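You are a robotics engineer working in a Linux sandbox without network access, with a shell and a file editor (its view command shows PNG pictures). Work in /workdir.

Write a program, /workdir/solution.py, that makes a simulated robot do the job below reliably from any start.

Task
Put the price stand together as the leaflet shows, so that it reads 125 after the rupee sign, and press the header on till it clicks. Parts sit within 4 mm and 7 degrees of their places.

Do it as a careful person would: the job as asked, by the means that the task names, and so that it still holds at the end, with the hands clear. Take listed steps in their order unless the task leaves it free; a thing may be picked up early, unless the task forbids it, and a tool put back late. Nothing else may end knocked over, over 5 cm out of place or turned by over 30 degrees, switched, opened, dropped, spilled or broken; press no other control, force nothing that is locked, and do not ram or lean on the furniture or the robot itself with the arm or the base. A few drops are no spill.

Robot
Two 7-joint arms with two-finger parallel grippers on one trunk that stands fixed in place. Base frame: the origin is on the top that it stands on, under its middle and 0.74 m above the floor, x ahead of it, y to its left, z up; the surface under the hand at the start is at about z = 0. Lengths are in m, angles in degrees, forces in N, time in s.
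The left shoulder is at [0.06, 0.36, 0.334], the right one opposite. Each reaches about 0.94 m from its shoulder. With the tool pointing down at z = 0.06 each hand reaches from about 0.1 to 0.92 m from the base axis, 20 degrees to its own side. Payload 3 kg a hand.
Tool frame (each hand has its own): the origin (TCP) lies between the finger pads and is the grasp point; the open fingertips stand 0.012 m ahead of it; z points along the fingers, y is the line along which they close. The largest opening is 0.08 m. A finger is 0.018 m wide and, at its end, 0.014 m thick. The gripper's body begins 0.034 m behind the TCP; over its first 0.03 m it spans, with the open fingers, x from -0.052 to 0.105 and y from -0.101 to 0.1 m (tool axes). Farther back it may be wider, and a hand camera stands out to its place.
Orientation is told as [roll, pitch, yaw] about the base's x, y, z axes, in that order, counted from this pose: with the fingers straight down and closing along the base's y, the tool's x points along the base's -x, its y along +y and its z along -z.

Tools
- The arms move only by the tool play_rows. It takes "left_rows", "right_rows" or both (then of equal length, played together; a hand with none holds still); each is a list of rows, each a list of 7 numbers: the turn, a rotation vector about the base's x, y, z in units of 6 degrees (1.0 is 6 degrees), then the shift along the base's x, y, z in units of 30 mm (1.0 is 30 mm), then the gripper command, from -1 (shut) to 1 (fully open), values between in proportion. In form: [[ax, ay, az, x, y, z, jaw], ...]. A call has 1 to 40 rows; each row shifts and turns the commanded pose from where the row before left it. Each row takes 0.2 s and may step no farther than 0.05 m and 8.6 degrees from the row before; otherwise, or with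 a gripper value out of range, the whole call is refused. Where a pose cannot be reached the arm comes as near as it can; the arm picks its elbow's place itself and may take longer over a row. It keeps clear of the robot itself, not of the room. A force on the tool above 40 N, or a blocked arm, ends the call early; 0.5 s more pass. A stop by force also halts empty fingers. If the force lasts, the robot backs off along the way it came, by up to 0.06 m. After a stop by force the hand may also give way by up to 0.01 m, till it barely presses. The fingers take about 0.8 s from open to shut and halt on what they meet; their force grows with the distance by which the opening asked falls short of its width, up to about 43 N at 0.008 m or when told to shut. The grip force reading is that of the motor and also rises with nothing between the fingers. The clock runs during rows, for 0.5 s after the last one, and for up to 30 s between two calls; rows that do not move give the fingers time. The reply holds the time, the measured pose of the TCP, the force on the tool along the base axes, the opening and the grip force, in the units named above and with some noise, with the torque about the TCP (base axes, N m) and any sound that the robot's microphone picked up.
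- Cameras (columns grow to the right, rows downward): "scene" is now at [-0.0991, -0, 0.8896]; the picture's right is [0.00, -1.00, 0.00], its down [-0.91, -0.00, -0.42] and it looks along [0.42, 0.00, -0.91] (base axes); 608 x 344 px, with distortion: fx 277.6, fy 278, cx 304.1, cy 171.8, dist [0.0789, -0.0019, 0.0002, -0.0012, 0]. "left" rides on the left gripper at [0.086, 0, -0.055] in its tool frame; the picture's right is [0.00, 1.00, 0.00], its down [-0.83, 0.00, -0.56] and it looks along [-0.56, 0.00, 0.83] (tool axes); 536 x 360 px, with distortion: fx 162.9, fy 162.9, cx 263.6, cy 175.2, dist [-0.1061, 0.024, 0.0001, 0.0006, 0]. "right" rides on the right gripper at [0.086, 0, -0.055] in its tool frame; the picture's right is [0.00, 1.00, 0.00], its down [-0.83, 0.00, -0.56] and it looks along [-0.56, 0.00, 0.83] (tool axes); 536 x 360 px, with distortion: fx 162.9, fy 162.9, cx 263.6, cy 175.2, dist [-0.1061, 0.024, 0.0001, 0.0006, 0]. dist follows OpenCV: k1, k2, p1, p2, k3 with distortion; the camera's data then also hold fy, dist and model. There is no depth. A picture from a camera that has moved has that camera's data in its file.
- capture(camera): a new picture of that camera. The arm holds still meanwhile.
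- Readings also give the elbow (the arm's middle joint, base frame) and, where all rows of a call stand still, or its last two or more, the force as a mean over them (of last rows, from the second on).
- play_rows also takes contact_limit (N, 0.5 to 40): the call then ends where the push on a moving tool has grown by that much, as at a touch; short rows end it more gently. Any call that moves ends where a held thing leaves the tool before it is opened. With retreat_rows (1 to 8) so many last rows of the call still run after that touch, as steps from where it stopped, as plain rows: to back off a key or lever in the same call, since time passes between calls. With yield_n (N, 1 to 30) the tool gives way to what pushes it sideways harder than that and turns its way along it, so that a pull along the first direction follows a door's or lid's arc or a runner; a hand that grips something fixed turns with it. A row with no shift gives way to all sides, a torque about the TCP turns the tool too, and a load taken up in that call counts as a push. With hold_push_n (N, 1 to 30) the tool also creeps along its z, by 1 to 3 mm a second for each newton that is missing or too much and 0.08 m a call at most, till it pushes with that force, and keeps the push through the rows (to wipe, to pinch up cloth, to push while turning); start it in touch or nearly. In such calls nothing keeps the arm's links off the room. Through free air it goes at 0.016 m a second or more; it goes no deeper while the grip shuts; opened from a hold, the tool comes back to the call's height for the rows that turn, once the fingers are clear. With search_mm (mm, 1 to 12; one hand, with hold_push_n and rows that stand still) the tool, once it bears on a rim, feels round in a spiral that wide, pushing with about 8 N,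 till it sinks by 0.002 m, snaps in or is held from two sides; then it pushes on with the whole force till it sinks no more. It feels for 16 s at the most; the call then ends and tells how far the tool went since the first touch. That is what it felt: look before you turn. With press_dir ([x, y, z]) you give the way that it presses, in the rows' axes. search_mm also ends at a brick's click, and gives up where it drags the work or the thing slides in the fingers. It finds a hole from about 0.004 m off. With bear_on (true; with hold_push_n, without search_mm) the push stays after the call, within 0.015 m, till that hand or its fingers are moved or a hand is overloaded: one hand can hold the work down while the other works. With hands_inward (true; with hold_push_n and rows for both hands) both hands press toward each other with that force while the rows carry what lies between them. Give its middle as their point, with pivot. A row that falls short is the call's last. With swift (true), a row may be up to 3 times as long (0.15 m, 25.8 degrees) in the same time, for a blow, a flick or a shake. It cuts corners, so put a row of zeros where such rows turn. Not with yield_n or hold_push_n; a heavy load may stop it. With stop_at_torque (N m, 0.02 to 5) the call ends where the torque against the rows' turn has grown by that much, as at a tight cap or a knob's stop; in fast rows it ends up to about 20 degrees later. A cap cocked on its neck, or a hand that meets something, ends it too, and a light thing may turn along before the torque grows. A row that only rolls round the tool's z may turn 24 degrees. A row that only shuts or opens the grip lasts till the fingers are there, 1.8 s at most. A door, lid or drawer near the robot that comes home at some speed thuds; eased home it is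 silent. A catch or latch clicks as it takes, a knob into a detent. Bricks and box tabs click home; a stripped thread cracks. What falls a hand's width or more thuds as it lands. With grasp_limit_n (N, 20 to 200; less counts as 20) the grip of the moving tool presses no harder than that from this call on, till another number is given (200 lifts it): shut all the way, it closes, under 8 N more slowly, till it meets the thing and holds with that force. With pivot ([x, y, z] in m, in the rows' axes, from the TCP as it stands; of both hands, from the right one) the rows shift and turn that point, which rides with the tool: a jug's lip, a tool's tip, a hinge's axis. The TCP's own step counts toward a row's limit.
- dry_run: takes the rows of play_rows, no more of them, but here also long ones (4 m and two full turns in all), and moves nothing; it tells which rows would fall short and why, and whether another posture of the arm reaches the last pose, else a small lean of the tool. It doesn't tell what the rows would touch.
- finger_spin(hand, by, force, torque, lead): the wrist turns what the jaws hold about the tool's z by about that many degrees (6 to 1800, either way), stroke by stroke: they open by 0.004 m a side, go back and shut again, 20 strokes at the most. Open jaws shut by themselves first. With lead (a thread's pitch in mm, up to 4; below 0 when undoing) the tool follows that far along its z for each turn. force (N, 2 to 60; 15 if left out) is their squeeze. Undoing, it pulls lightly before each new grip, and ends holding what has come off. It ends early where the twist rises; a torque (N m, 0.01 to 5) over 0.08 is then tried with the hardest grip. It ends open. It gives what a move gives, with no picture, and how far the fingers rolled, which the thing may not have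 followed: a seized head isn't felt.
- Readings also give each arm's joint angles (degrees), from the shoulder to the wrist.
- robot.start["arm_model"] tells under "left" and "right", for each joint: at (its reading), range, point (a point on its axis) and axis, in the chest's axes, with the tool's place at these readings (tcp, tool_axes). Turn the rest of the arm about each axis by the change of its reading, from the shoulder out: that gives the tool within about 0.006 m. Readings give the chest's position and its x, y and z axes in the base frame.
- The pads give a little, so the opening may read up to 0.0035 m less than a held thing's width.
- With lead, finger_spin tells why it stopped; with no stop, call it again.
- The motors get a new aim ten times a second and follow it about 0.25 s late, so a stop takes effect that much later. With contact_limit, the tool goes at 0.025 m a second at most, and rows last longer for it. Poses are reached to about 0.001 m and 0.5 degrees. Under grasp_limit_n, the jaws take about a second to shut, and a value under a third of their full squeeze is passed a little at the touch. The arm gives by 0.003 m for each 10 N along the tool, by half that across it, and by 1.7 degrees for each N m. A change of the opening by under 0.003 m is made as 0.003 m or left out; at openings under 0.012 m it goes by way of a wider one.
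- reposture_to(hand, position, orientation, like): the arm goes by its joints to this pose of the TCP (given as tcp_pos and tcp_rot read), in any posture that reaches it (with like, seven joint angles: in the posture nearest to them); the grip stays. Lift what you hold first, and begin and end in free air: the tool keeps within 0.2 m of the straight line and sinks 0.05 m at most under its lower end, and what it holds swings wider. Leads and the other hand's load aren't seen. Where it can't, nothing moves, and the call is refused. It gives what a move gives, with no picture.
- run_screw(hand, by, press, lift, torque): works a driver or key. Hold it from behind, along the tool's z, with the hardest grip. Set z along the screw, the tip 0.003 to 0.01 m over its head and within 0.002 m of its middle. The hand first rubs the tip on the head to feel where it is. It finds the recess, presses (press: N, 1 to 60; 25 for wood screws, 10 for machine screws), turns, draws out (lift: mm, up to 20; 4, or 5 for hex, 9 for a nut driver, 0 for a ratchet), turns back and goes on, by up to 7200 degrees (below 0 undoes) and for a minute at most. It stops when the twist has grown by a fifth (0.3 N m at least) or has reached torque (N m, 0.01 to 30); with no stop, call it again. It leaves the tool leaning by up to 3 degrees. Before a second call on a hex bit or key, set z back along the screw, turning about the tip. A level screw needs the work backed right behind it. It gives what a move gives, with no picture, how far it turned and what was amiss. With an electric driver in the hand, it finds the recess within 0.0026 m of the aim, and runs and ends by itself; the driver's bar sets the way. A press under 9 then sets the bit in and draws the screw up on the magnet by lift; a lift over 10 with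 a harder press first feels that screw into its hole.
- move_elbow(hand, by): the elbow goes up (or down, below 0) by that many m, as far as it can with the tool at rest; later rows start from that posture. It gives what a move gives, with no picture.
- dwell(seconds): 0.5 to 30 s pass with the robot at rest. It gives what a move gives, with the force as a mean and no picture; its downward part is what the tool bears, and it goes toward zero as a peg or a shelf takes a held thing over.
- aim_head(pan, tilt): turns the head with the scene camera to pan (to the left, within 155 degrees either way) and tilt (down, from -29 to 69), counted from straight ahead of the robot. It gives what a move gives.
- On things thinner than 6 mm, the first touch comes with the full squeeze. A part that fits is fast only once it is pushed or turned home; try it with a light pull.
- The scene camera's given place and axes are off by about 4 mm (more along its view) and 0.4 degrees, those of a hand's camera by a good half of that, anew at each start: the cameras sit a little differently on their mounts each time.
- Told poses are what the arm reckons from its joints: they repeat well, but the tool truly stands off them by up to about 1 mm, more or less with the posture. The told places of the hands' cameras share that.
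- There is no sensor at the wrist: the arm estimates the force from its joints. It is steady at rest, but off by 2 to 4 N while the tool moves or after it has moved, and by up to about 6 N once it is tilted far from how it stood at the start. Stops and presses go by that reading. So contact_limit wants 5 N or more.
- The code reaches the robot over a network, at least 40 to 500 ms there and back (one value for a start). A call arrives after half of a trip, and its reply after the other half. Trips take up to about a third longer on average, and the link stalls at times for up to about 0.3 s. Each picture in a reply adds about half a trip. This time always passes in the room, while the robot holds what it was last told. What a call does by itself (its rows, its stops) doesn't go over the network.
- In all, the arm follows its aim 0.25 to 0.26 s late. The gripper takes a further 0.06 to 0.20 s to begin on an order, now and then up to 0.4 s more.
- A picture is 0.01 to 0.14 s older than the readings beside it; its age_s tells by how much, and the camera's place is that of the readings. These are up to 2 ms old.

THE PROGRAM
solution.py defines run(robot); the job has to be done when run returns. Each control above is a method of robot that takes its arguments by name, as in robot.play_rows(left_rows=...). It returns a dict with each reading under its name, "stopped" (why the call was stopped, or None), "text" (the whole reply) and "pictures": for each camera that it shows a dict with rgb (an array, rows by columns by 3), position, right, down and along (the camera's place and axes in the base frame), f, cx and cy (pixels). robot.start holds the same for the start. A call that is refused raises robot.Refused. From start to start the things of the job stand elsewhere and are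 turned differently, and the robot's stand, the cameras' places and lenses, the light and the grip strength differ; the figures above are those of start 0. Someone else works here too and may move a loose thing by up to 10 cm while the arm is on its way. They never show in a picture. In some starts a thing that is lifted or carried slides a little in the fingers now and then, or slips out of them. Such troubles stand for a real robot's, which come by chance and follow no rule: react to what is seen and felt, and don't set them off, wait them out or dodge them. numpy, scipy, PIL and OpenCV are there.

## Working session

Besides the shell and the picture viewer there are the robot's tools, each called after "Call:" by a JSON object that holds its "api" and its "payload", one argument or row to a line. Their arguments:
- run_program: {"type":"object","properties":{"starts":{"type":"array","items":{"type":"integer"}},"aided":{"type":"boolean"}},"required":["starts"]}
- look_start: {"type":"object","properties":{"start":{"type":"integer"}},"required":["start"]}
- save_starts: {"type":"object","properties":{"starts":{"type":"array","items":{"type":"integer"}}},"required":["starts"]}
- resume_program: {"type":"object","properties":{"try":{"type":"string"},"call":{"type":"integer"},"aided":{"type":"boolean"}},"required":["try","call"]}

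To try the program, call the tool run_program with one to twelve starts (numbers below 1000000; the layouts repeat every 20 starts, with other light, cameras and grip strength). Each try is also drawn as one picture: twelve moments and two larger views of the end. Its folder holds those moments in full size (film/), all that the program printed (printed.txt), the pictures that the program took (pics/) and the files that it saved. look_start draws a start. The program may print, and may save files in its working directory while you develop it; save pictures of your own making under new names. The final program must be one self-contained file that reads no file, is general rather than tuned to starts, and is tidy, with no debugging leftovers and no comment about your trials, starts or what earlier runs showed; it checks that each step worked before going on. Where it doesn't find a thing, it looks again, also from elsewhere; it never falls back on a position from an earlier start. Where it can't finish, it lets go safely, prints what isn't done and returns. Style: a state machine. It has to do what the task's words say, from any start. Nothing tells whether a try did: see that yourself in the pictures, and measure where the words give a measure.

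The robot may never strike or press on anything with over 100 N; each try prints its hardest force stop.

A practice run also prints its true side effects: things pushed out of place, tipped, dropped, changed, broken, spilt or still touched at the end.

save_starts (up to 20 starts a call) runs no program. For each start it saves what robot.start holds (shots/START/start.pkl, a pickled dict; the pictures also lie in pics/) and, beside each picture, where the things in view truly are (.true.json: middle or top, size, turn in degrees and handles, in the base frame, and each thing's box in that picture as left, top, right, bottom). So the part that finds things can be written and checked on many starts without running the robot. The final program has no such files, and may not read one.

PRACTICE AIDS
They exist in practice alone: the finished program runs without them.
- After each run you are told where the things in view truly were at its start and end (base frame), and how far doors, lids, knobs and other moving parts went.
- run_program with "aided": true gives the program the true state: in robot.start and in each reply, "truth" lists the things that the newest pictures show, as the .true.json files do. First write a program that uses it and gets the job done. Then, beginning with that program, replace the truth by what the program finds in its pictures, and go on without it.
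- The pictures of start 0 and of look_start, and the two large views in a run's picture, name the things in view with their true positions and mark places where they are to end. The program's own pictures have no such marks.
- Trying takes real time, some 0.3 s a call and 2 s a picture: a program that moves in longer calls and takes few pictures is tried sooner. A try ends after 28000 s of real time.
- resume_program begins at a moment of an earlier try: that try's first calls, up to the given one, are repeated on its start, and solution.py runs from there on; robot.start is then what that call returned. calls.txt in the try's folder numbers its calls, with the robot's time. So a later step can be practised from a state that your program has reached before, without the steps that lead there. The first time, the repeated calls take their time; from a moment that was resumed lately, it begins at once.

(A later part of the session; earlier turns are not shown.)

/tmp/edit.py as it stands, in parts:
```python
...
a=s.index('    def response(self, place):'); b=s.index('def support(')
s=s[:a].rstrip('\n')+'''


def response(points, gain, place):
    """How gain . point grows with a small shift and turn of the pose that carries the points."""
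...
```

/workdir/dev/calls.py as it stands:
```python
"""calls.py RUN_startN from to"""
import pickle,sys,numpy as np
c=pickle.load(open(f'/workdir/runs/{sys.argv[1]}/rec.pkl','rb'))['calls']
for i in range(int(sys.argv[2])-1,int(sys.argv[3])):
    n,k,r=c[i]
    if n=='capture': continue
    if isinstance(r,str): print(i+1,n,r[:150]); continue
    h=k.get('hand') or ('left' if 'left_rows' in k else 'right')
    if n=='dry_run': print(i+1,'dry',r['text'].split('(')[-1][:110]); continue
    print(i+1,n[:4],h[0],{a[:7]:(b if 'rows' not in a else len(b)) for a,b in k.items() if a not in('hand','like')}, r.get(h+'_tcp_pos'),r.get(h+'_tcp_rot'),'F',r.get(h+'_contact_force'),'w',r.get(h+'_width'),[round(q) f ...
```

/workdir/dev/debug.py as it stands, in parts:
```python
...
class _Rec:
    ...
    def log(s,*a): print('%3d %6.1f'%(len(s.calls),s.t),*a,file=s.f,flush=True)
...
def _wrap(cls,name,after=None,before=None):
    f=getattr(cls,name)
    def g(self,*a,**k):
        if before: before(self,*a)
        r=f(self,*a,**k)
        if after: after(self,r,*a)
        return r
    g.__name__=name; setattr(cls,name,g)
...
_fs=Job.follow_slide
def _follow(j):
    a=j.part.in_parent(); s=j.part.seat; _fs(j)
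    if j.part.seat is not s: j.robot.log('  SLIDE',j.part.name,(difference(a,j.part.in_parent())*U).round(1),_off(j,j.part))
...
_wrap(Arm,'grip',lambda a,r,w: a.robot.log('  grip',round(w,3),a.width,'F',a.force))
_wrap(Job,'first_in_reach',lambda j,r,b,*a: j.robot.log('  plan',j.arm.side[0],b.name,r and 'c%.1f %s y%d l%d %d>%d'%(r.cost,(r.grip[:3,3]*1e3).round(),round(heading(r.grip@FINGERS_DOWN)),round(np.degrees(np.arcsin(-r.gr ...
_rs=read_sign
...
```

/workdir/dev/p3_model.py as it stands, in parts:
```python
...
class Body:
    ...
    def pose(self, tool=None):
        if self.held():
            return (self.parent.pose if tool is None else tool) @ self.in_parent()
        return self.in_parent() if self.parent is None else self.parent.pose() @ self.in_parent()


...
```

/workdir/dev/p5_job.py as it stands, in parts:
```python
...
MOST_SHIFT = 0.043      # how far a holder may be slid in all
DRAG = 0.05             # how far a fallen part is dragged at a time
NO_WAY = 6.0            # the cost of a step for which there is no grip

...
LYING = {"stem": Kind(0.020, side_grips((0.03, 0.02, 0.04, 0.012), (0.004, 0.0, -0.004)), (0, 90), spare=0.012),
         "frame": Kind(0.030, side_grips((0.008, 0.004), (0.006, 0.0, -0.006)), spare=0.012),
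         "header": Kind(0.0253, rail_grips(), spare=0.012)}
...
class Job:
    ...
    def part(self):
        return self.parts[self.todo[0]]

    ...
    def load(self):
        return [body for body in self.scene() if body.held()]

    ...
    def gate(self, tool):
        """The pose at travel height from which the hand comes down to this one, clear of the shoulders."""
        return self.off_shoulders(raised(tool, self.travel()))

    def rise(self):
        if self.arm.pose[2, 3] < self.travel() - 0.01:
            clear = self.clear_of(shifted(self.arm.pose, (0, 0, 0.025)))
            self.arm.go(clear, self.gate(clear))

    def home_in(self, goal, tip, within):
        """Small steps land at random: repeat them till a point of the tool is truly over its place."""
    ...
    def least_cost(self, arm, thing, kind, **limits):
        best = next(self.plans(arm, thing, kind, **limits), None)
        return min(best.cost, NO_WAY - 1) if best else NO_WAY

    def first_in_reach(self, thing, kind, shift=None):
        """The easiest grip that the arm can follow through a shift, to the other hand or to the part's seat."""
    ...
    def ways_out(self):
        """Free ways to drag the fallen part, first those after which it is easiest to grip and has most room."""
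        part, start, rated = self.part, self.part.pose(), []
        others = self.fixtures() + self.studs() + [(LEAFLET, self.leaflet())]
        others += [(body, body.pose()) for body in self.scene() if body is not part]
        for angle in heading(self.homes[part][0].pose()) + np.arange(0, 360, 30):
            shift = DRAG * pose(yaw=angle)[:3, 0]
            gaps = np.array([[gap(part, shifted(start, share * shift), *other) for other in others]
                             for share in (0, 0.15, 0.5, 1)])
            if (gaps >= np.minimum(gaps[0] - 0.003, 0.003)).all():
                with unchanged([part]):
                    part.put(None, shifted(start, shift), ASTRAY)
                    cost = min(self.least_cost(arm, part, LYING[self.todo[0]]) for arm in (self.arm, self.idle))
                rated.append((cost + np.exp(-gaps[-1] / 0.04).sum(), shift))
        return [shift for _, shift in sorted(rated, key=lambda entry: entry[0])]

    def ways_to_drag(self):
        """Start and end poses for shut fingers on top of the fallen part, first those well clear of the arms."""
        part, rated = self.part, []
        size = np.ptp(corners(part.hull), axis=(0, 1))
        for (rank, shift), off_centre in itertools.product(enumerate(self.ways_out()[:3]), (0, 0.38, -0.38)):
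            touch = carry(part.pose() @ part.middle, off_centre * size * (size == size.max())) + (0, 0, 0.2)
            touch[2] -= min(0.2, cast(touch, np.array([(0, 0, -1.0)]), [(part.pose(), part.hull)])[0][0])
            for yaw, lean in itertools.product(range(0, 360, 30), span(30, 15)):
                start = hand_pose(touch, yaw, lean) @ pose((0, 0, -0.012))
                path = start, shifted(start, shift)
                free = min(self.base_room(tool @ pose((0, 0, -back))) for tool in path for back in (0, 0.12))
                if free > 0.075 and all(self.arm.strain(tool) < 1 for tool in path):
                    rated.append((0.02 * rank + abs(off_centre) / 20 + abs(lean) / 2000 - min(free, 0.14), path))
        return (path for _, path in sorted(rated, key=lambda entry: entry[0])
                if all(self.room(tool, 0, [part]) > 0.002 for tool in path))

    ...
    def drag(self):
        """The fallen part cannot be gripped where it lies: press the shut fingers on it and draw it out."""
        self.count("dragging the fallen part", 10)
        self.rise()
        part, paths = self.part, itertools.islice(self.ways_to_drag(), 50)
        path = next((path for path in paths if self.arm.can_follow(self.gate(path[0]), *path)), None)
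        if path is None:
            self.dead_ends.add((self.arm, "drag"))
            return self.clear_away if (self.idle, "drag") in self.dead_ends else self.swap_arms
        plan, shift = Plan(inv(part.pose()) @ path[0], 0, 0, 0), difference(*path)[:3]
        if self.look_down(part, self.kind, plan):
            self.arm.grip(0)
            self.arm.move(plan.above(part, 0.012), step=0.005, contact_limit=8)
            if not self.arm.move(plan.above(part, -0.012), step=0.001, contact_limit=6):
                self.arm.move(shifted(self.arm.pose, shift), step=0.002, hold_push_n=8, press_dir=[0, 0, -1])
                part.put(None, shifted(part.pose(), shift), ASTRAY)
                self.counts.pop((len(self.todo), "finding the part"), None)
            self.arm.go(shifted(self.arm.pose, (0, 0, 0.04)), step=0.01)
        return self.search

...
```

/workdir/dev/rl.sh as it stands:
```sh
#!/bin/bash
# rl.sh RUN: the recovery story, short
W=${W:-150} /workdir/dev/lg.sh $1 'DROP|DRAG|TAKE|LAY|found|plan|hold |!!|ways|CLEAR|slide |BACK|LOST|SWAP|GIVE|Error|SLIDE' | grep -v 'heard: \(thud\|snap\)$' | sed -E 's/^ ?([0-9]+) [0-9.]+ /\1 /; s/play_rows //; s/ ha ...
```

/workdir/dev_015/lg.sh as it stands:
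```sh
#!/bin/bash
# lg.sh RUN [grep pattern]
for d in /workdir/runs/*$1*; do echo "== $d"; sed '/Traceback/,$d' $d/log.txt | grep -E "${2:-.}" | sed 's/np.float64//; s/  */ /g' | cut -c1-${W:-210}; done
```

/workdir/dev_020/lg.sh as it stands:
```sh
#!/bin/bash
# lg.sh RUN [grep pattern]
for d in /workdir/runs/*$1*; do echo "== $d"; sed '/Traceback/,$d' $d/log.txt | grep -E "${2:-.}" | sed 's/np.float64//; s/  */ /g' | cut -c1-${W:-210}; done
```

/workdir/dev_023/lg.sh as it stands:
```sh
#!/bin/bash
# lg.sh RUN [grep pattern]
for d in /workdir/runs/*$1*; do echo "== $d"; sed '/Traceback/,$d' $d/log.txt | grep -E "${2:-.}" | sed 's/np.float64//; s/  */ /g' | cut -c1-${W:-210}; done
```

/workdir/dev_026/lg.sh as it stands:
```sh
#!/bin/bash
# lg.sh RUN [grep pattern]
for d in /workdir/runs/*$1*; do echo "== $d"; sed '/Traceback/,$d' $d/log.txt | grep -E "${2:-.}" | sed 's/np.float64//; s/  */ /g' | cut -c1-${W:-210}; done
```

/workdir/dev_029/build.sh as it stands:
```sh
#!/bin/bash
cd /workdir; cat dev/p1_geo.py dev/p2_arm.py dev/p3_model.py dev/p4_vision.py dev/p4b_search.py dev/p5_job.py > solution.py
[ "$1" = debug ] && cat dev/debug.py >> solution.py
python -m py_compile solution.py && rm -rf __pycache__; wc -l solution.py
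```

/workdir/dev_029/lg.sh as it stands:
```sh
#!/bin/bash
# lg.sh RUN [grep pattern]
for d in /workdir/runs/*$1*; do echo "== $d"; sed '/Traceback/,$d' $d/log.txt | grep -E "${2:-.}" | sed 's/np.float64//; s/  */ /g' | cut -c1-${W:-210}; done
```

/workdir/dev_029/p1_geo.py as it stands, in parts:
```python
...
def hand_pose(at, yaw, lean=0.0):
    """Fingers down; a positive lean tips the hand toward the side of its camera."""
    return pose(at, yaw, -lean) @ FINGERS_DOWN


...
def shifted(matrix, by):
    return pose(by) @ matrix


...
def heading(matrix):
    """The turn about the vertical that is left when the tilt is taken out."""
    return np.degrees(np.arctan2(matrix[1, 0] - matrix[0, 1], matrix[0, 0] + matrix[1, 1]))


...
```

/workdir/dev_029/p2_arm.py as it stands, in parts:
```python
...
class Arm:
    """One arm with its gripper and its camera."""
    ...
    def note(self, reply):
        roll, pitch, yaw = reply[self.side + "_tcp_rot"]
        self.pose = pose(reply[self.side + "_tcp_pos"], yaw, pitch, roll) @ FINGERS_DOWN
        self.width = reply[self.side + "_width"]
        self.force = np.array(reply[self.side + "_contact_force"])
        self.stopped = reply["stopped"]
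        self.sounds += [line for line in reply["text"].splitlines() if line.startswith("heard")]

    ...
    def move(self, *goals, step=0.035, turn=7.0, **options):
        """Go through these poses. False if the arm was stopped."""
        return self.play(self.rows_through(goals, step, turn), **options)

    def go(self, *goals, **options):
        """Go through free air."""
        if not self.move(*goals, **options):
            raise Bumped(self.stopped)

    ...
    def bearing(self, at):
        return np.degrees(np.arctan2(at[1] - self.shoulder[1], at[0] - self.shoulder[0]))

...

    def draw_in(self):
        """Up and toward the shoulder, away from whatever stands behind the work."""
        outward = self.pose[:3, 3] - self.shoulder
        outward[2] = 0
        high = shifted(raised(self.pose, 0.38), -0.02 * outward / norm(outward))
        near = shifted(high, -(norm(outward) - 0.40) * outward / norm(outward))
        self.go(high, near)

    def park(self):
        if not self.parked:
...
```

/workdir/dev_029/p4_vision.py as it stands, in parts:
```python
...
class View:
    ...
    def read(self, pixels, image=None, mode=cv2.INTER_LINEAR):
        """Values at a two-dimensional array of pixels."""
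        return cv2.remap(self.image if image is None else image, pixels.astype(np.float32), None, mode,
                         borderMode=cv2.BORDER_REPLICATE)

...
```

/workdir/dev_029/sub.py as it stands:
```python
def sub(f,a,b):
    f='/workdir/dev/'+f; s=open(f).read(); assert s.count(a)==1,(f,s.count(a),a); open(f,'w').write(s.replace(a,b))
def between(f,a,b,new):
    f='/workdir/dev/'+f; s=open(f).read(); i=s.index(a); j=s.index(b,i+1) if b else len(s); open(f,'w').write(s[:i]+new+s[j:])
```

```bash
cd /workdir && cat > dev/elbow.py <<'E'
import pickle,sys,glob,numpy as np
for f in sorted(glob.glob(f'/workdir/runs/{sys.argv[1]}*/rec.pkl')):
    c=pickle.load(open(f,'rb'))['calls']; out=[]
    for h,s in(('left',1),('right',-1)):
        sw=[];pre=[];last=None
        for i,(n,k,r) in enumerate(c):
            if isinstance(r,str) or h+'_elbow' not in r: continue
            S=np.array([.06,.36*s,.334]); e=np.array(r[h+'_elbow'])-S; q=r[h+'_joint angles']
            if n=='reposture_to' and k['hand']==h and last: pre.append(abs(last[2]))
            sw.append((r[h+'_elbow'][2],abs(q[2]),i+1)); last=q
        sw=np.array(sw); out.append('%s low %.2f@%d q3max %d@%d before-repo %d'%(h[0],*sw[sw[:,0].argmin()][[0,2]],*sw[sw[:,1].argmax()][1:],max(pre)))
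    print(f.split('/')[-2],' | '.join(out))
E
python dev/elbow.py 023; python dev/elbow.py 029; python dev/elbow.py 032; python - <<'E'
import pickle
c=pickle.load(open('/workdir/runs/032_start171/rec.pkl','rb'))['calls']
print([(i+1,round(r['right_joint angles'][2])) for i,(n,k,r) in enumerate(c) if not isinstance(r,str) and 'right_elbow' in r and 270<i<545][::4])
E
```

```text
023_start102 l low 0.60@18 q3max 12@40 before-repo 5 | r low 0.54@110 q3max 42@236 before-repo 4
023_start108 l low 0.47@189 q3max 16@303 before-repo 12 | r low 0.49@102 q3max 20@361 before-repo 7
023_start113 l low 0.47@192 q3max 21@321 before-repo 16 | r low 0.54@109 q3max 23@378 before-repo 6
023_start115 l low 0.54@208 q3max 24@282 before-repo 13 | r low 0.52@119 q3max 33@1 before-repo 28
023_start116 l low 0.46@182 q3max 14@277 before-repo 11 | r low 0.51@99 q3max 26@331 before-repo 10
023_start118 l low 0.52@187 q3max 12@269 before-repo 4 | r low 0.54@76 q3max 31@395 before-repo 16
023_start122 l low 0.54@238 q3max 21@304 before-repo 16 | r low 0.51@559 q3max 111@550 before-repo 10
023_start128 l low 0.47@198 q3max 13@40 before-repo 10 | r low 0.49@111 q3max 22@354 before-repo 9
023_start133 l low 0.56@18 q3max 14@39 before-repo 3 | r low 0.56@68 q3max 23@191 before-repo 4
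023_start136 l low 0.56@18 q3max 60@222 before-repo 4 | r low 0.50@159 q3max 93@167 before-repo 44
023_start139 l low 0.52@207 q3max 23@58 before-repo 15 | r low 0.50@126 q3max 30@358 before-repo 21
023_start159 l low 0.52@233 q3max 18@332 before-repo 14 | r low 0.50@109 q3max 28@392 before-repo 18
029_start140 l low 0.59@18 q3max 15@2 before-repo 15 | r low 0.53@44 q3max 32@69 before-repo 23
029_start152 l low 0.59@18 q3max 40@245 before-repo 23 | r low 0.29@255 q3max 94@254 before-repo 49
029_start164 l low 0.59@18 q3max 62@116 before-repo 29 | r low 0.48@80 q3max 37@70 before-repo 7
029_start177 l low 0.61@18 q3max 40@170 before-repo 24 | r low 0.38@161 q3max 75@165 before-repo 30
032_start140 l low 0.59@18 q3max 20@402 before-repo 15 | r low 0.47@331 q3max 130@130 before-repo 130
032_start151 l low 0.40@219 q3max 73@204 before-repo 28 | r low 0.49@299 q3max 65@290 before-repo 32
032_start152 l low 0.59@18 q3max 40@281 before-repo 22 | r low 0.28@289 q3max 93@276 before-repo 44
032_start171 l low 0.60@18 q3max 49@111 before-repo 31 | r low 0.29@215 q3max 127@563 before-repo 125
[(273, 13), (282, 9), (287, 7), (292, 10), (301, -3), (309, 23), (317, 6), (323, 6), (332, 4), (340, 30), (349, 12), (355, 11), (364, 12), (372, 36), (380, 17), (386, 16), (395, 15), (403, 39), (412, 20), (418, 18), (427, 21), (435, 45), (443, 24), (449, 22), (458, 22), (466, 45), (475, 41), (481, 39), (490, 56), (498, 65), (506, 76), (511, 74), (520, 72), (528, 81), (536, 78), (542, 74)]
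```

```bash
cd /workdir && python - <<'E'
exec(open('/workdir/dev/sub.py').read())
f='p2_arm.py'
sub(f,'''        self.width = reply[self.side + "_width"]
''','''        self.width = reply[self.side + "_width"]
        self.elbow = np.array(reply[self.side + "_elbow"])
''')
sub(f,'''    def draw_in(self):
        """Up and toward the shoulder, away from whatever stands behind the work."""
''','''    def lift_elbow(self):
        """Near its limits the arm lets the elbow sink sideways; from there it would swing wide."""
        sideways = pose(yaw=self.bearing(self.pose[:3, 3]))[:3, 1]
        if abs((self.elbow - self.shoulder) @ sideways) > 0.15:
            with contextlib.suppress(self.robot.Refused):
                self.note(self.robot.move_elbow(hand=self.side, by=0.3))

    def draw_in(self):
        """Up and toward the shoulder, away from whatever stands behind the work."""
        self.lift_elbow()
''')
sub(f,'''        self.go(high, near)
''','''        self.go(high, near)
        self.lift_elbow()
''')
f='p5_job.py'
sub(f,'''            self.arm.go(clear, self.gate(clear))
''','''            self.arm.go(clear, self.gate(clear))
        self.arm.lift_elbow()
''')
sub(f,'''DRAG = 0.05             # how far a fallen part is dragged at a time
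''','')
sub(f,'''        for angle in heading(self.homes[part][0].pose()) + np.arange(0, 360, 30):
            shift = DRAG * pose(yaw=angle)[:3, 0]
''','''        for angle, length in itertools.product(range(0, 360, 30), (0.025, 0.05, 0.09)):
            shift = length * pose(yaw=heading(self.homes[part][0].pose()) + angle)[:3, 0]
''')
sub(f,'''                             for share in (0, 0.15, 0.5, 1)])''','''                             for share in (0, 0.1, 0.3, 0.6, 1)])''')
sub(f,'''                    cost = min(self.least_cost(arm, part, LYING[self.todo[0]]) for arm in (self.arm, self.idle))
                rated.append((cost + np.exp(-gaps[-1] / 0.04).sum(), shift))''','''                    plan = self.first_in_reach(part, kind)
                    cost = min(plan.cost if plan else NO_WAY, 2 + self.least_cost(self.idle, part, kind))
                rated.append((cost + np.exp(-gaps[-1] / 0.04).sum(), shift))''')
sub(f,'''        part, start, rated = self.part, self.part.pose(), []''','''        part, kind, start, rated = self.part, LYING[self.todo[0]], self.part.pose(), []''')
sub(f,'''hand_pose(touch, yaw, lean) @ pose((0, 0, -0.012))''','''hand_pose(touch, yaw, lean) @ pose((-0.008 * np.sign(lean), 0, -0.012))''')
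sub(f,'''                self.arm.move(shifted(self.arm.pose, shift), step=0.002, hold_push_n=8, press_dir=[0, 0, -1])
''','''                self.arm.move(*[self.arm.pose] * 6, shifted(self.arm.pose, shift), step=0.003, hold_push_n=8,
                              press_dir=[0, 0, -1])
''')
sub('debug.py','''def _follow(j):''','''_le=Arm.lift_elbow
def _lift(a):
    e=a.elbow; _le(a)
    if a.elbow is not e: a.robot.log('  elbow',a.side[0],e,a.elbow)
Arm.lift_elbow=_lift
def _follow(j):''')
sub('debug.py',"""_wrap(Job,'first_in_reach',lambda j,r,b,*a: j.robot.log(""","""_wrap(Job,'first_in_reach',lambda j,r,b,*a: any(f.name=='ways_out' for f in traceback.extract_stack()) or j.robot.log(""")
E
sed -i 's/|SLIDE/|SLIDE|elbow/' dev/rl.sh
dev/rl.sh 032_start152 | tail -12; ONLY="stem frame header" dev/bd.sh stem frame header
```

```text
408 found q0.97 307. 309.7 31.1 tilt 80 up1 truth (0.308, 0.309, 0.031, 80)
409 plan r header None
409 DRAG header r 
409 ways -4, 49, 4, -49
440 found q0.96 301.1 359.1 26.7 tilt 89 up1 truth (0.302, 0.359, 0.026, 90)
441 plan r header c1.1 -16. -85. 13. y90 l0 0>0
441 TAKE_UP header r 
451 hold True  0.4 0.3 -4.9 -0.1 -0. 0.3 w23.6
458 TAKE_OVER header l 
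459 plan l header c2.7  0. 0. 50. y-90 l0 0>0
468 hold True  0.6 1.1 -0.5 0.1 0.4 0.2 w4.2
490 !! {contact_limit: 25} STOP heard: snap | stopped in row 14 (left hand): touch
```

Call:
{"api": "run_program", "payload": {
  "starts": [140,171,142,143,145,146],
  "aided": true
}}

```text
start 140: the program ran to its end; ended at 1158 s after 703 calls; force stops 0; side effects: none; picture: runs/033_start140/film.png
truly, at the start (base frame, m): price stand foot middle [0.293, 0.029, 0.023], turned -23.0 degrees; square stem middle [0.213, 0.269, 0.049], turned -83.0 degrees; price frame middle [0.345, 0.285, 0.057], turned -83.0 degrees; rupee sign tile middle [0.235, -0.211, 0.043], turned -102.0 degrees; figure one tile middle [0.289, -0.289, 0.065], turned -102.0 degrees; figure two tile middle [0.317, -0.164, 0.065], turned -102.0 degrees; figure five tile middle [0.249, -0.149, 0.043], turned -102.0 degrees; offer header middle [0.271, 0.276, 0.053], turned -83.0 degrees; price stand leaflet middle [0.502, 0.03, 0.133], turned -90.0 degrees; parts holder middle [0.281, 0.277, 0.017], turned -83.0 degrees; figure three tile middle [0.303, -0.226, 0.065], turned -102.0 degrees
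truly, at the end (base frame, m): price stand foot middle [0.293, 0.029, 0.023], turned -23.0 degrees; square stem middle [0.293, 0.029, 0.057], turned 157.0 degrees; price frame middle [0.293, 0.029, 0.118], turned -113.0 degrees; rupee sign tile middle [0.235, -0.211, 0.043], turned -102.0 degrees; figure one tile middle [0.289, -0.289, 0.065], turned -102.0 degrees; figure two tile middle [0.317, -0.164, 0.065], turned -102.0 degrees; figure five tile middle [0.249, -0.149, 0.043], turned -102.0 degrees; offer header middle [0.293, 0.029, 0.192], turned -113.0 degrees; price stand leaflet middle [0.504, 0.029, 0.133], turned -90.0 degrees; figure three tile middle [0.303, -0.226, 0.065], turned -102.0 degrees; parts holder middle [0.244, 0.275, 0.017], turned -85.0 degrees; tile holder middle [0.269, -0.219, 0.02], turned -102.0 degrees; rakhi packet middle [-0.035, -0.675, 0.009], turned -87.0 degrees; figure seven tile middle [0.221, -0.274, 0.043], turned -102.0 degrees

start 171: the program ran to its end; ended at 576 s after 371 calls; force stops 0; side effects: stand frame was dropped, not set down; stand header was dropped, not set down; picture: runs/033_start171/film.png
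truly, at the start (base frame, m): price stand foot middle [0.246, 0.025, 0.023], turned -51.0 degrees; square stem middle [0.21, 0.252, 0.049], turned -75.0 degrees; price frame middle [0.338, 0.286, 0.057], turned -75.0 degrees; rupee sign tile middle [0.218, -0.207, 0.043], turned -101.0 degrees; figure one tile middle [0.274, -0.284, 0.065], turned -101.0 degrees; figure two tile middle [0.299, -0.158, 0.065], turned -101.0 degrees; figure five tile middle [0.231, -0.145, 0.043], turned -101.0 degrees; offer header middle [0.266, 0.267, 0.053], turned -75.0 degrees; price stand leaflet middle [0.536, 0.003, 0.133], turned -93.0 degrees; figure three tile middle [0.287, -0.221, 0.065], turned -101.0 degrees; tile holder middle [0.252, -0.214, 0.02], turned -101.0 degrees; parts holder middle [0.275, 0.269, 0.017], turned -75.0 degrees; figure seven tile middle [0.205, -0.27, 0.043], turned -101.0 degrees
truly, at the end (base frame, m): price stand foot middle [0.247, 0.027, 0.023], turned -51.0 degrees; square stem middle [0.247, 0.027, 0.057], turned 129.0 degrees; price frame middle [0.247, 0.027, 0.118], turned -141.0 degrees; rupee sign tile middle [0.218, -0.207, 0.043], turned -101.0 degrees; figure one tile middle [0.274, -0.284, 0.065], turned -101.0 degrees; figure two tile middle [0.299, -0.158, 0.065], turned -101.0 degrees; figure five tile middle [0.231, -0.145, 0.043], turned -101.0 degrees; offer header middle [0.247, 0.027, 0.192], turned -141.0 degrees; parts holder middle [0.275, 0.269, 0.017], turned -75.0 degrees; figure three tile middle [0.287, -0.221, 0.065], turned -101.0 degrees; price stand leaflet middle [0.537, 0.003, 0.133], turned -94.0 degrees; rakhi packet middle [-0.035, -0.675, 0.009], turned -87.0 degrees; tile holder middle [0.252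, -0.214, 0.02], turned -101.0 degrees; figure seven tile middle [0.205, -0.27, 0.043], turned -101.0 degrees

start 142: the program ran to its end; ended at 757 s after 522 calls; force stops 1, the hardest at 40 N; side effects: stand frame was dropped, not set down; stand header was dropped, not set down; picture: runs/033_start142/film.png
truly, at the start (base frame, m): price stand foot middle [0.226, 0.0, 0.023], turned 168.0 degrees; square stem middle [0.164, 0.261, 0.049], turned -93.0 degrees; price frame middle [0.296, 0.255, 0.057], turned -93.0 degrees; rupee sign tile middle [0.178, -0.209, 0.043], turned -91.0 degrees; figure one tile middle [0.248, -0.273, 0.065], turned -91.0 degrees; figure two tile middle [0.249, -0.145, 0.065], turned -91.0 degrees; figure five tile middle [0.179, -0.145, 0.043], turned -91.0 degrees; offer header middle [0.222, 0.258, 0.053], turned -93.0 degrees; price stand leaflet middle [0.473, -0.008, 0.133], turned -94.0 degrees; figure three tile middle [0.248, -0.209, 0.065], turned -91.0 degrees; tile holder middle [0.213, -0.209, 0.02], turned -91.0 degrees; figure seven tile middle [0.178, -0.273, 0.043], turned -91.0 degrees; parts holder middle [0.232, 0.258, 0.017], turned -93.0 degrees
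truly, at the end (base frame, m): price stand foot middle [0.226, 0.0, 0.023], turned 168.0 degrees; square stem middle [0.226, 0.001, 0.057], turned -12.0 degrees; price frame middle [0.226, 0.0, 0.118], turned -102.0 degrees; rupee sign tile middle [0.178, -0.209, 0.043], turned -91.0 degrees; figure one tile middle [0.248, -0.273, 0.065], turned -91.0 degrees; figure two tile middle [0.249, -0.145, 0.065], turned -91.0 degrees; figure five tile middle [0.179, -0.145, 0.043], turned -91.0 degrees; offer header middle [0.226, 0.0, 0.192], turned -102.0 degrees; figure three tile middle [0.248, -0.209, 0.065], turned -91.0 degrees; price stand leaflet middle [0.476, -0.01, 0.133], turned -94.0 degrees; tile holder middle [0.213, -0.209, 0.02], turned -91.0 degrees; figure seven tile middle [0.178, -0.273, 0.043], turned -91.0 degrees; parts holder middle [0.274, 0.257, 0.017], turned -93.0 degrees

start 143: the program ran to its end; ended at 372 s after 204 calls; force stops 0; side effects: none; picture: runs/033_start143/film.png
truly, at the start (base frame, m): price stand foot middle [0.356, 0.098, 0.023], turned 89.0 degrees; square stem middle [0.266, 0.308, 0.049], turned -95.0 degrees; price frame middle [0.398, 0.297, 0.057], turned -95.0 degrees; rupee sign tile middle [0.281, -0.162, 0.043], turned -93.0 degrees; figure one tile middle [0.347, -0.23, 0.065], turned -93.0 degrees; figure two tile middle [0.355, -0.103, 0.065], turned -93.0 degrees; figure five tile middle [0.285, -0.098, 0.043], turned -93.0 degrees; offer header middle [0.324, 0.303, 0.053], turned -95.0 degrees; price stand leaflet middle [0.587, 0.153, 0.133], turned -81.0 degrees; figure three tile middle [0.351, -0.166, 0.065], turned -93.0 degrees; parts holder middle [0.334, 0.303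, 0.017], turned -95.0 degrees; tile holder middle [0.316, -0.164, 0.02], turned -93.0 degrees; figure seven tile middle [0.277, -0.226, 0.043], turned -93.0 degrees
truly, at the end (base frame, m): price stand foot middle [0.355, 0.099, 0.023], turned 89.0 degrees; square stem middle [0.355, 0.099, 0.057], turned 179.0 degrees; price frame middle [0.477, 0.278, 0.039], turned -81.0 degrees; rupee sign tile middle [0.281, -0.162, 0.043], turned -93.0 degrees; figure one tile middle [0.347, -0.23, 0.065], turned -93.0 degrees; figure two tile middle [0.355, -0.103, 0.065], turned -93.0 degrees; figure five tile middle [0.285, -0.098, 0.043], turned -93.0 degrees; offer header middle [0.324, 0.303, 0.053], turned -95.0 degrees; price stand leaflet middle [0.588, 0.153, 0.133], turned -81.0 degrees; parts holder middle [0.334, 0.303, 0.017], turned -95.0 degrees; rakhi packet middle [0.015, -0.625, 0.009], turned -87.0 degrees
Not done: frame, header (getting clear did not succeed)

start 145: the program ran to its end; ended at 672 s after 806 calls; force stops 0; side effects: none; picture: runs/033_start145/film.png
truly, at the start (base frame, m): price stand foot middle [0.289, 0.06, 0.023], turned 36.0 degrees; square stem middle [0.217, 0.325, 0.049], turned -83.0 degrees; price frame middle [0.349, 0.34, 0.057], turned -83.0 degrees; rupee sign tile middle [0.23, -0.156, 0.043], turned -94.0 degrees; figure one tile middle [0.296, -0.224, 0.065], turned -94.0 degrees; figure two tile middle [0.304, -0.097, 0.065], turned -94.0 degrees; figure five tile middle [0.234, -0.092, 0.043], turned -94.0 degrees; offer header middle [0.275, 0.332, 0.053], turned -83.0 degrees; price stand leaflet middle [0.531, 0.049, 0.133], turned -91.0 degrees; figure three tile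 middle [0.3, -0.161, 0.065], turned -94.0 degrees; parts holder middle [0.285, 0.333, 0.017], turned -83.0 degrees; tile holder middle [0.265, -0.158, 0.02], turned -94.0 degrees; figure seven tile middle [0.226, -0.22, 0.043], turned -94.0 degrees
truly, at the end (base frame, m): price stand foot middle [0.289, 0.06, 0.023], turned 36.0 degrees; square stem middle [0.186, 0.309, 0.01], turned -66.0 degrees; rupee sign tile middle [0.23, -0.156, 0.043], turned -94.0 degrees; figure one tile middle [0.296, -0.224, 0.065], turned -94.0 degrees; figure two tile middle [0.304, -0.097, 0.065], turned -94.0 degrees; figure five tile middle [0.234, -0.092, 0.043], turned -94.0 degrees; offer header middle [0.317, 0.33, 0.053], turned -83.0 degrees; figure three tile middle [0.3, -0.161, 0.065], turned -94.0 degrees; tile holder middle [0.265, -0.158, 0.02], turned -94.0 degrees; figure seven tile middle [0.226, -0.22, 0.043], turned -94.0 degrees; price stand leaflet middle [0.531, 0.049, 0.133], turned -91.0 degrees; rakhi packet middle [-0.035, -0.625, 0.009], turned -87.0 degrees
Not done: stem, frame, header (making room by the fallen part did not succeed)

start 146: the program ran to its end; ended at 710 s after 411 calls; force stops 0; side effects: none; picture: runs/033_start146/film.png
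truly, at the start (base frame, m): price stand foot middle [0.318, 0.035, 0.023], turned -12.0 degrees; square stem middle [0.216, 0.259, 0.049], turned -85.0 degrees; price frame middle [0.348, 0.269, 0.057], turned -85.0 degrees; rupee sign tile middle [0.238, -0.206, 0.043], turned -88.0 degrees; figure one tile middle [0.311, -0.267, 0.065], turned -88.0 degrees; figure two tile middle [0.306, -0.139, 0.065], turned -88.0 degrees; figure five tile middle [0.236, -0.142, 0.043], turned -88.0 degrees; offer header middle [0.273, 0.263, 0.053], turned -85.0 degrees; price stand leaflet middle [0.526, 0.019, 0.133], turned -88.0 degrees; figure three tile middle [0.308, -0.203, 0.065], turned -88.0 degrees; figure seven tile middle [0.241, -0.269, 0.043], turned -88.0 degrees; tile holder middle [0.273, -0.204, 0.02], turned -88.0 degrees; parts holder middle [0.283, 0.264, 0.017], turned -85.0 degrees
truly, at the end (base frame, m): price stand foot middle [0.316, 0.042, 0.023], turned -12.0 degrees; square stem middle [0.316, 0.042, 0.057], turned 168.0 degrees; price frame middle [0.316, 0.042, 0.118], turned -102.0 degrees; rupee sign tile middle [0.238, -0.206, 0.043], turned -88.0 degrees; figure one tile middle [0.311, -0.267, 0.065], turned -88.0 degrees; figure two tile middle [0.306, -0.139, 0.065], turned -88.0 degrees; figure five tile middle [0.236, -0.142, 0.043], turned -88.0 degrees; offer header middle [0.316, 0.042, 0.192], turned -101.0 degrees; price stand leaflet middle [0.529, 0.019, 0.133], turned -89.0 degrees; figure three tile middle [0.308, -0.203, 0.065], turned -88.0 degrees; parts holder middle [0.283, 0.264, 0.017], turned -86.0 degrees; tile holder middle [0.273, -0.204, 0.02], turned -88.0 degrees; rakhi packet middle [-0.035, -0.675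, 0.009], turned -87.0 degrees; figure seven tile middle [0.241, -0.269, 0.043], turned -88.0 degrees
```

```bash
cd /workdir && sed -i "s/|LOST|SWAP|/|SWAP|/" dev/rl.sh; for s in 140 142 143; do W=135 dev/rl.sh 033_start$s | grep -v 'ways\|DRAG'; done
```

```text
== /workdir/runs/033_start140
20 SWAP_ARMS stem l 
36 plan r stem c0.5  0. 0. 73. y90 l0 90>90
52 DROP stem
72 found q0.84 176.6 265.9 24.  tilt 109 up0 truth (0.176, 0.265, 0.024, 110)
86 plan r stem None
179 found q0.83 176.7 194.6 21.7 tilt 105 up0 truth (0.175, 0.194, 0.022, 106)
180 plan r stem c1.5  8. -0. 30. y0 l-82 0>0
180 TAKE_UP stem r 
190 hold True -0.2 1.2 -3.6 0. -0.3 -0.1 w20.1
197 TAKE_OVER stem l 
198 plan l stem c0.6  0. 0. 73. y-90 l8 90>0
207 hold True -0.4 -0.2 0. -0.2 -0.2 -0.  w20.1
239 !! {hold_push_n: 10, search_mm: 3, press_dir: 0, 0, -1} STOP the left tool went since the first touch: -0.
247 SWAP_ARMS frame l 
263 plan r frame c0.2  0. 0. 68. y90 l0 0>0
276 DROP frame
297 found q0.94 431.9 302.9 18.3 tilt 90 up1 truth (0.431, 0.302, 0.018, 90)
297 SWAP_ARMS frame r 
313 plan l frame c0.4 -6. 0. 8. y0 l90 0>0
313 TAKE_UP frame l 
323 hold True  0.1 -0. -4.2 0.4 -0. 0.2 w30.0
330 TAKE_OVER frame r 
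331 plan r frame c0.4  0. 0. 68. y90 l0 0>0
342 hold True  0.2 0.6 1.3 -0.4 0.2 0.  w14.1
377 plan r header c0.1  0. 0. 50. y90 l0 0>0
390 DROP header
411 found q0.98 319.7 271.8 32.5 tilt 77 up1 truth (0.319, 0.271, 0.032, 78)
444 found q0.97 308.1 361.4 28.5 tilt 88 up1 truth (0.307, 0.361, 0.028, 90)
445 plan r header c1.1 -16. -85. 13. y90 l0 0>0
445 TAKE_UP header r 
457 hold False  0.8 -0.1 35.4 0.4 -0.2 0.1 w33.1
473 found q0.95 298.1 362.5 28.2 tilt 89 up1 truth (0.297, 0.362, 0.028, 90)
474 plan r header c1.1 -16. -85. 13. y90 l0 0>0
474 TAKE_UP header r 
486 hold False -0.1 -0.4 37.1 0.4 0.1 0.1 w33.1
524 found q0.94 287.9 363. 28.1 tilt 89 up1 truth (0.287, 0.362, 0.028, 90)
525 plan r header c1.1 -16. -85. 13. y90 l0 0>0
525 TAKE_UP header r 
537 hold False  0. -0.2 36.9 0.1 -0.2 -0.3 w33.1
558 found q0.95 283.8 363.5 27.9 tilt 89 up1 truth (0.282, 0.363, 0.027, 90)
559 plan r header c1.2 -16. -85. 13. y90 l0 0>0
559 TAKE_UP header r 
571 hold False -0. 0.1 37.8 0.1 0. 0.2 w33.1
610 !! {} right: row 5 (row 5: meet the other arm; sh
610 found q0.97 277.1 365.5 27.7 tilt 89 up1 truth (0.275, 0.365, 0.027, 90)
611 !! {} right: row 1 (row 1: meet the other arm; sh
612 plan r header c1.7 -16. -85. 13. y90 l0 0>0
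612 TAKE_UP header r 
624 hold False -0.3 -0.8 37.4 0.1 -0.1 -0.1 w33.1
640 found q0.98 269. 366.2 27.5 tilt 89 up1 truth (0.267, 0.366, 0.027, 90)
641 plan r header c2.1 -16. -85. 13. y90 l0 0>0
641 TAKE_UP header r 
651 hold True  1.1 -0.3 -2.2 0.1 0. 0.  w23.9
655 !! move_elbow {hand: right, by: 0.3} right: row 1
655 elbow r  0.26 -0.46 0.57  0.09 -0.45 0.65
659 TAKE_OVER header l 
660 plan l header c2.7  0. 0. 50. y-90 l0 0>0
670 hold True -0.3 0.3 0.7 0.1 -0. -0.1 w4.2
674 !! move_elbow {hand: right, by: 0.3} right: row 1
674 elbow r  0.06 -0.66 0.47 -0.05 -0.45 0.63
696 !! {contact_limit: 25} STOP heard: snap | stopped in row 14 (left hand): touch
== /workdir/runs/033_start142
20 SWAP_ARMS stem l 
49 plan r stem None
50 plan r stem c0.3  0. 0. 73. y90 l0 90>90
51 plan r header c1.0  0. -40. 50. y90 l0 0>0
65 slide parts holder 42. 0. 0. True 43. 0. 0.
75 plan r stem c0.0  0. 0. 73. y90 l0 90>90
89 DROP stem
110 found q0.95 220. 268.9 25.4 tilt 90 up1 truth (0.221, 0.269, 0.028, 90)
142 found q0.68 145.2 194.9 8.  tilt 90 up1 truth (0.145, 0.195, 0.01, 90)
184 !! {} right: row 4 (row 4: meet the robots body;
190 found q0.88  52.3 203. 8.8 tilt 90 up1 truth (0.052, 0.203, 0.01, 90)
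191 plan r stem c0.1 -8. 0. 30. y0 l90 0>0
191 TAKE_UP stem r 
201 hold True -0.1 -0.3 -4.4 0.4 -0.1 -0.3 w20.0
208 TAKE_OVER stem l 
209 plan l stem c0.1  0. 0. 73. y90 l0 90>180
219 hold True 0.4 0.3 1.3 0.1 0. 0.  w20.0
223 !! move_elbow {hand: right, by: 0.3} right: row 1
223 elbow r -0. -0.58 0.56 -0.05 -0.4 0.64
249 !! {hold_push_n: 10, search_mm: 3, press_dir: 0, 0, -1} STOP the left tool went since the first touch: -0.
257 SWAP_ARMS frame l 
273 plan r frame c0.1  0. 0. 68. y90 l0 0>0
287 DROP frame
308 found q0.97 409.5 268.1 19.  tilt 93 up1 truth (0.41, 0.268, 0.02, 94)
309 plan r frame c2.2 -12. 0. 8. y0 l90 0>0
309 TAKE_UP frame r 
319 hold True  0.3 -0.3 -5.7 -0.3 0. 0.1 w30.0
326 TAKE_OVER frame l 
327 plan l frame c0.6  0. 0. 68. y-90 l0 0>0
337 hold True  0.1 -0.1 0.3 0.1 -0.1 -0.2 w14.0
341 !! move_elbow {hand: right, by: 0.3} right: row 1
341 elbow r -0. -0.59 0.56 -0.05 -0.43 0.63
369 SWAP_ARMS header l 
385 plan r header c0.0  0. 0. 50. y90 l0 0>0
399 DROP header
420 found q0.99 315.4 255.4 31.3 tilt 78 up1 truth (0.316, 0.256, 0.032, 78)
455 found q0.99 317.2 280.6 31.7 tilt 77 up1 truth (0.317, 0.281, 0.032, 78)
456 plan r header c1.7 -9. 96. 13. y90 l0 0>0
456 TAKE_UP header r 
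466 hold True  1.5 0.2 -5.2 -0. 0.1 -0.1 w24.4
469 !! {} right: row 1 (row 1: meet the other arm; sh
473 TAKE_OVER header l 
474 plan l header c2.5  0. 0. 50. y-90 l0 0>0
486 hold True 0.5 0.2 0.2 0.1 0.1 0.2 w4.0
490 !! move_elbow {hand: right, by: 0.3} right: row 1
490 elbow r  0.05 -0.65 0.48 -0.05 -0.45 0.63
492 !! reposture_to {hand: right, position: 0.42, -0.36, 0.38, orientation: 0, 0, 0, like: 0, -36.0, 0, 140, 0, 65
492 BACK_OFF header l h=199.9 F=-2.5 1.5 -1.  w=4.0 
515 !! {contact_limit: 25} STOP heard: snap | stopped in row 13 (left hand): touch
== /workdir/runs/033_start143
20 SWAP_ARMS stem l 
36 plan r stem c0.1  0. 0. 73. y90 l0 90>90
49 DROP stem
70 found q0.83 227.9 312.5 22.6 tilt 109 up1 truth (0.228, 0.312, 0.024, 111)
74 plan r stem c1.9 -8. 0. 12. y0 l82 0>0
74 TAKE_UP stem r 
84 hold True -0.5 0.7 -4.6 0.1 0.2 -0.1 w19.9
86 !! {} right: row 7 (row 7: meet the other arm; sh
87 !! {} right: row 1 (row 1: meet the other arm; sh
91 TAKE_OVER stem l 
92 plan l stem c0.1  0. 0. 73. y90 l0 90>180
103 hold True -0.3 -0.3 2. -0.1 0.1 0.  w20.2
136 plan l frame c0.5  0. 0. 68. y-90 l0 0>0
149 DROP frame
169 found q0.97 478.3 277.4 38.4 tilt 38 up1 truth (0.477, 0.278, 0.039, 38)
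170 plan l frame c2.5  0. 0. 68. y-90 l0 0>0
171 !! {} STOP the left wrist leant on something, up to 27 N | stopped in row 10 (left hand): the arm was blocked; the 
171 BACK_OFF frame l 
181 plan l frame c2.5  0. 0. 68. y-90 l0 0>0
182 !! {} STOP the left wrist leant on something, up to 40 N | hardest press of base, trunk or arm so far: 40 N | stopp
182 BACK_OFF frame l 
183 !! {} hardest press of base, trunk or arm so far: 40 N
184 !! {} hardest press of base, trunk or arm so far: 40 N
186 !! {} hardest press of base, trunk or arm so far: 40 N
188 !! {} hardest press of base, trunk or arm so far: 40 N
190 !! {} hardest press of base, trunk or arm so far: 40 N
192 plan l frame c2.5  0. 0. 68. y-90 l0 0>0
193 !! {} STOP the left wrist leant on something, up to 48 N | hardest press of base, trunk or arm so far: 40 N | stopp
193 BACK_OFF frame l 
194 !! {} hardest press of base, trunk or arm so far: 40 N
195 !! {} hardest press of base, trunk or arm so far: 40 N
197 !! {} hardest press of base, trunk or arm so far: 40 N
199 !! {} hardest press of base, trunk or arm so far: 40 N
201 !! {} hardest press of base, trunk or arm so far: 40 N
203 plan l frame c2.5  0. 0. 68. y-90 l0 0>0
204 !! {} STOP the left wrist leant on something, up to 33 N | hardest press of base, trunk or arm so far: 40 N | stopp
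204 BACK_OFF frame l 
204 GIVE_UP frame l 
```

```bash
cd /workdir && W=110 dev/rl.sh 033_start145 | head -40; grep ' dry ' runs/033_start145/log.txt | sed -E 's/.*row [0-9]+: the arm (would )?//; s/;.*//' | sort | uniq -c; python dev/calls.py 033_start143 171 171 q; python dev/calls.py 033_start142 487 492 q; W=110 dev/rl.sh 033_start146 | grep -v 'plan\|elbow'
```

```text
== /workdir/runs/033_start145
20 SWAP_ARMS stem l 
37 plan r stem c0.8  0. 0. 73. y90 l8 90>90
50 DROP stem
71 found q0.90 192.4 319.5 36.6 tilt 54 up0 truth (0.193, 0.319, 0.039, 56)
71 DRAG stem r 
78 ways -35, -82, 10, -89, -19, -45, 5, -49
89 SWAP_ARMS stem r 
91 !! move_elbow {hand: right, by: 0.3} right
91 elbow r  0.26 -0.47 0.57  0.12 -0.47 0.64
105 DRAG stem l 
105 ways -35, -82, 10, -89, -19, -45, 5, -49
105 CLEAR_AWAY stem l 
105 plan l header None
106 plan l frame c2.5  0. -48. 68. y-90 l-8 0>0
121 slide parts holder 42. 0. 0. True 42. -1. 0.
122 SWAP_ARMS stem l 
155 found q0.89 194.6 314.7 18.2 tilt 101 up0 truth (0.194, 0.314, 0.019, 102)
169 plan r stem None
169 DRAG stem r 
298 ways 11, -89, 6, -49, -34, -82, -19, -46
337 found q0.72 188.3 308.6 9.2 tilt 89 up0 truth (0.187, 0.309, 0.01, 90)
351 plan r stem None
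351 DRAG stem r 
407 ways 11, -89, 6, -49, 3, -24, -19, -46
440 SWAP_ARMS stem r 
442 !! move_elbow {hand: right, by: 0.3} right
442 elbow r -0.12 -0.38 0.61 -0. -0.44 0.65
456 DRAG stem l 
456 ways 11, -89, -3, 24, 6, -49, -6, 49
456 CLEAR_AWAY stem l 
456 plan l header None
457 plan l frame c0.5  0. 0. 68. y-90 l0 0>0
471 slide parts holder -8. 14. 0. True 34. 12. 0.
472 SWAP_ARMS stem l 
505 found q0.72 186.2 308.8 9.  tilt 89 up0 truth (0.186, 0.309, 0.01, 90)
519 plan r stem None
519 DRAG stem r 
592 ways 15, -88, 8, -49, 4, -24, -31, -84
619 SWAP_ARMS stem r 
    191 meet the other arm
    292 meet the robot's body
171 play l {'left_ro': 10} [0.5115, 0.278, 0.2992] [-38.0, -0.2, -82.0] F [-1.1, -0.4, 2.0] w 0.0601 [8, 10, -2, 109, 9, 98, -78] stopped in row 10 (left hand): the arm was blocked; the comm
487 play r {'right_r': 1} [0.399, -0.0391, 0.3702] [-54.8, 0.0, 149.9] F [1.5, 0.9, 0.0] w 0.0445 [-72, 75, 109, 154, -100, 36, -49] 
488 play r {'right_r': 7} [0.362, -0.1028, 0.422] [-54.8, 0.0, 149.8] F [1.5, 1.9, -2.6] w 0.0445 [-87, 85, 122, 163, -80, 43, -62] 
489 play r {'right_r': 8} [0.4187, -0.36, 0.3699] [-0.3, -0.2, 150.3] F [-0.8, -0.2, 1.2] w 0.0445 [-104, 72, 128, 142, -49, 96, -104] 
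490 move r {'by': 0.3} [0.4192, -0.3595, 0.3699] [0.0, -0.2, 150.1] F [1.2, 1.0, -0.9] w 0.0445 [-152, 39, 156, 146, -15, 71, -136] 
491 play r {'right_r': 3} [0.4407, -0.3599, 0.3805] [0.1, -0.3, 150.0] F [-0.1, 0.8, -0.1] w 0.0445 [-140, 38, 147, 141, -21, 74, -131] 
492 repo r {'positio': [0.42, -0.36, 0.38], 'orienta': [0, 0, 0]} [0.4888, -0.2583, 0.3374] [16.8, -15.1, 100.7] F [-1.5, -1.5, 1.5] w 0.0445 [-104, 20, 116, 125, -2, 79, -86] stopped (right hand): the force on the tool passed its limit at 40 N (the readings are from after the stop); the commanded pose is now the measured one
== /workdir/runs/033_start146
20 SWAP_ARMS stem l 
49 DROP stem
70 found q0.89 178.7 254.1 23.6 tilt 110 up0 truth (0.179, 0.255, 0.024, 111)
83 TAKE_UP stem r 
93 hold True -0.6 0.9 -5.1 -0.2 -0. -0.  w20.0
100 TAKE_OVER stem l 
112 hold True  0.4 0.4 1.2 -0.1 0.2 -0.2 w20.0
144 SWAP_ARMS frame l 
176 DROP frame
196 found q0.89 401.2 276.5 23.6 tilt 113 up1 truth (0.401, 0.278, 0.024, 114)
197 TAKE_UP frame r 
207 hold True  0.6 -0.7 -4.8 0. 0.1 0.1 w30.1
214 TAKE_OVER frame l 
227 hold True -0.1 0.4 0.1 -0.1 -0. 0.  w14.0
256 SWAP_ARMS header l 
286 DROP header
307 found q0.98 328.4 266.9 33.1 tilt 75 up1 truth (0.329, 0.268, 0.033, 76)
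307 DRAG header r 
312 ways -1, 24, -6, 89, -14, 20, -3, 49
343 found q0.99 326.6 292.8 33.1 tilt 75 up1 truth (0.327, 0.294, 0.033, 76)
345 TAKE_UP header r 
350 !! {} right: row 2 (row 2: the arm wou
355 hold True  1.5 -0.2 -4.2 -0.1 0.1 0.3 w23.8
358 !! {} right: row 2 (row 2: the arm wou
362 TAKE_OVER header l 
372 hold True  1.1 1.2 -0.9 -0.7 0.3 -0.2 w5.0
404 !! {contact_limit: 25} STOP heard: snap | stopped in row 13 (left hand): touch
```

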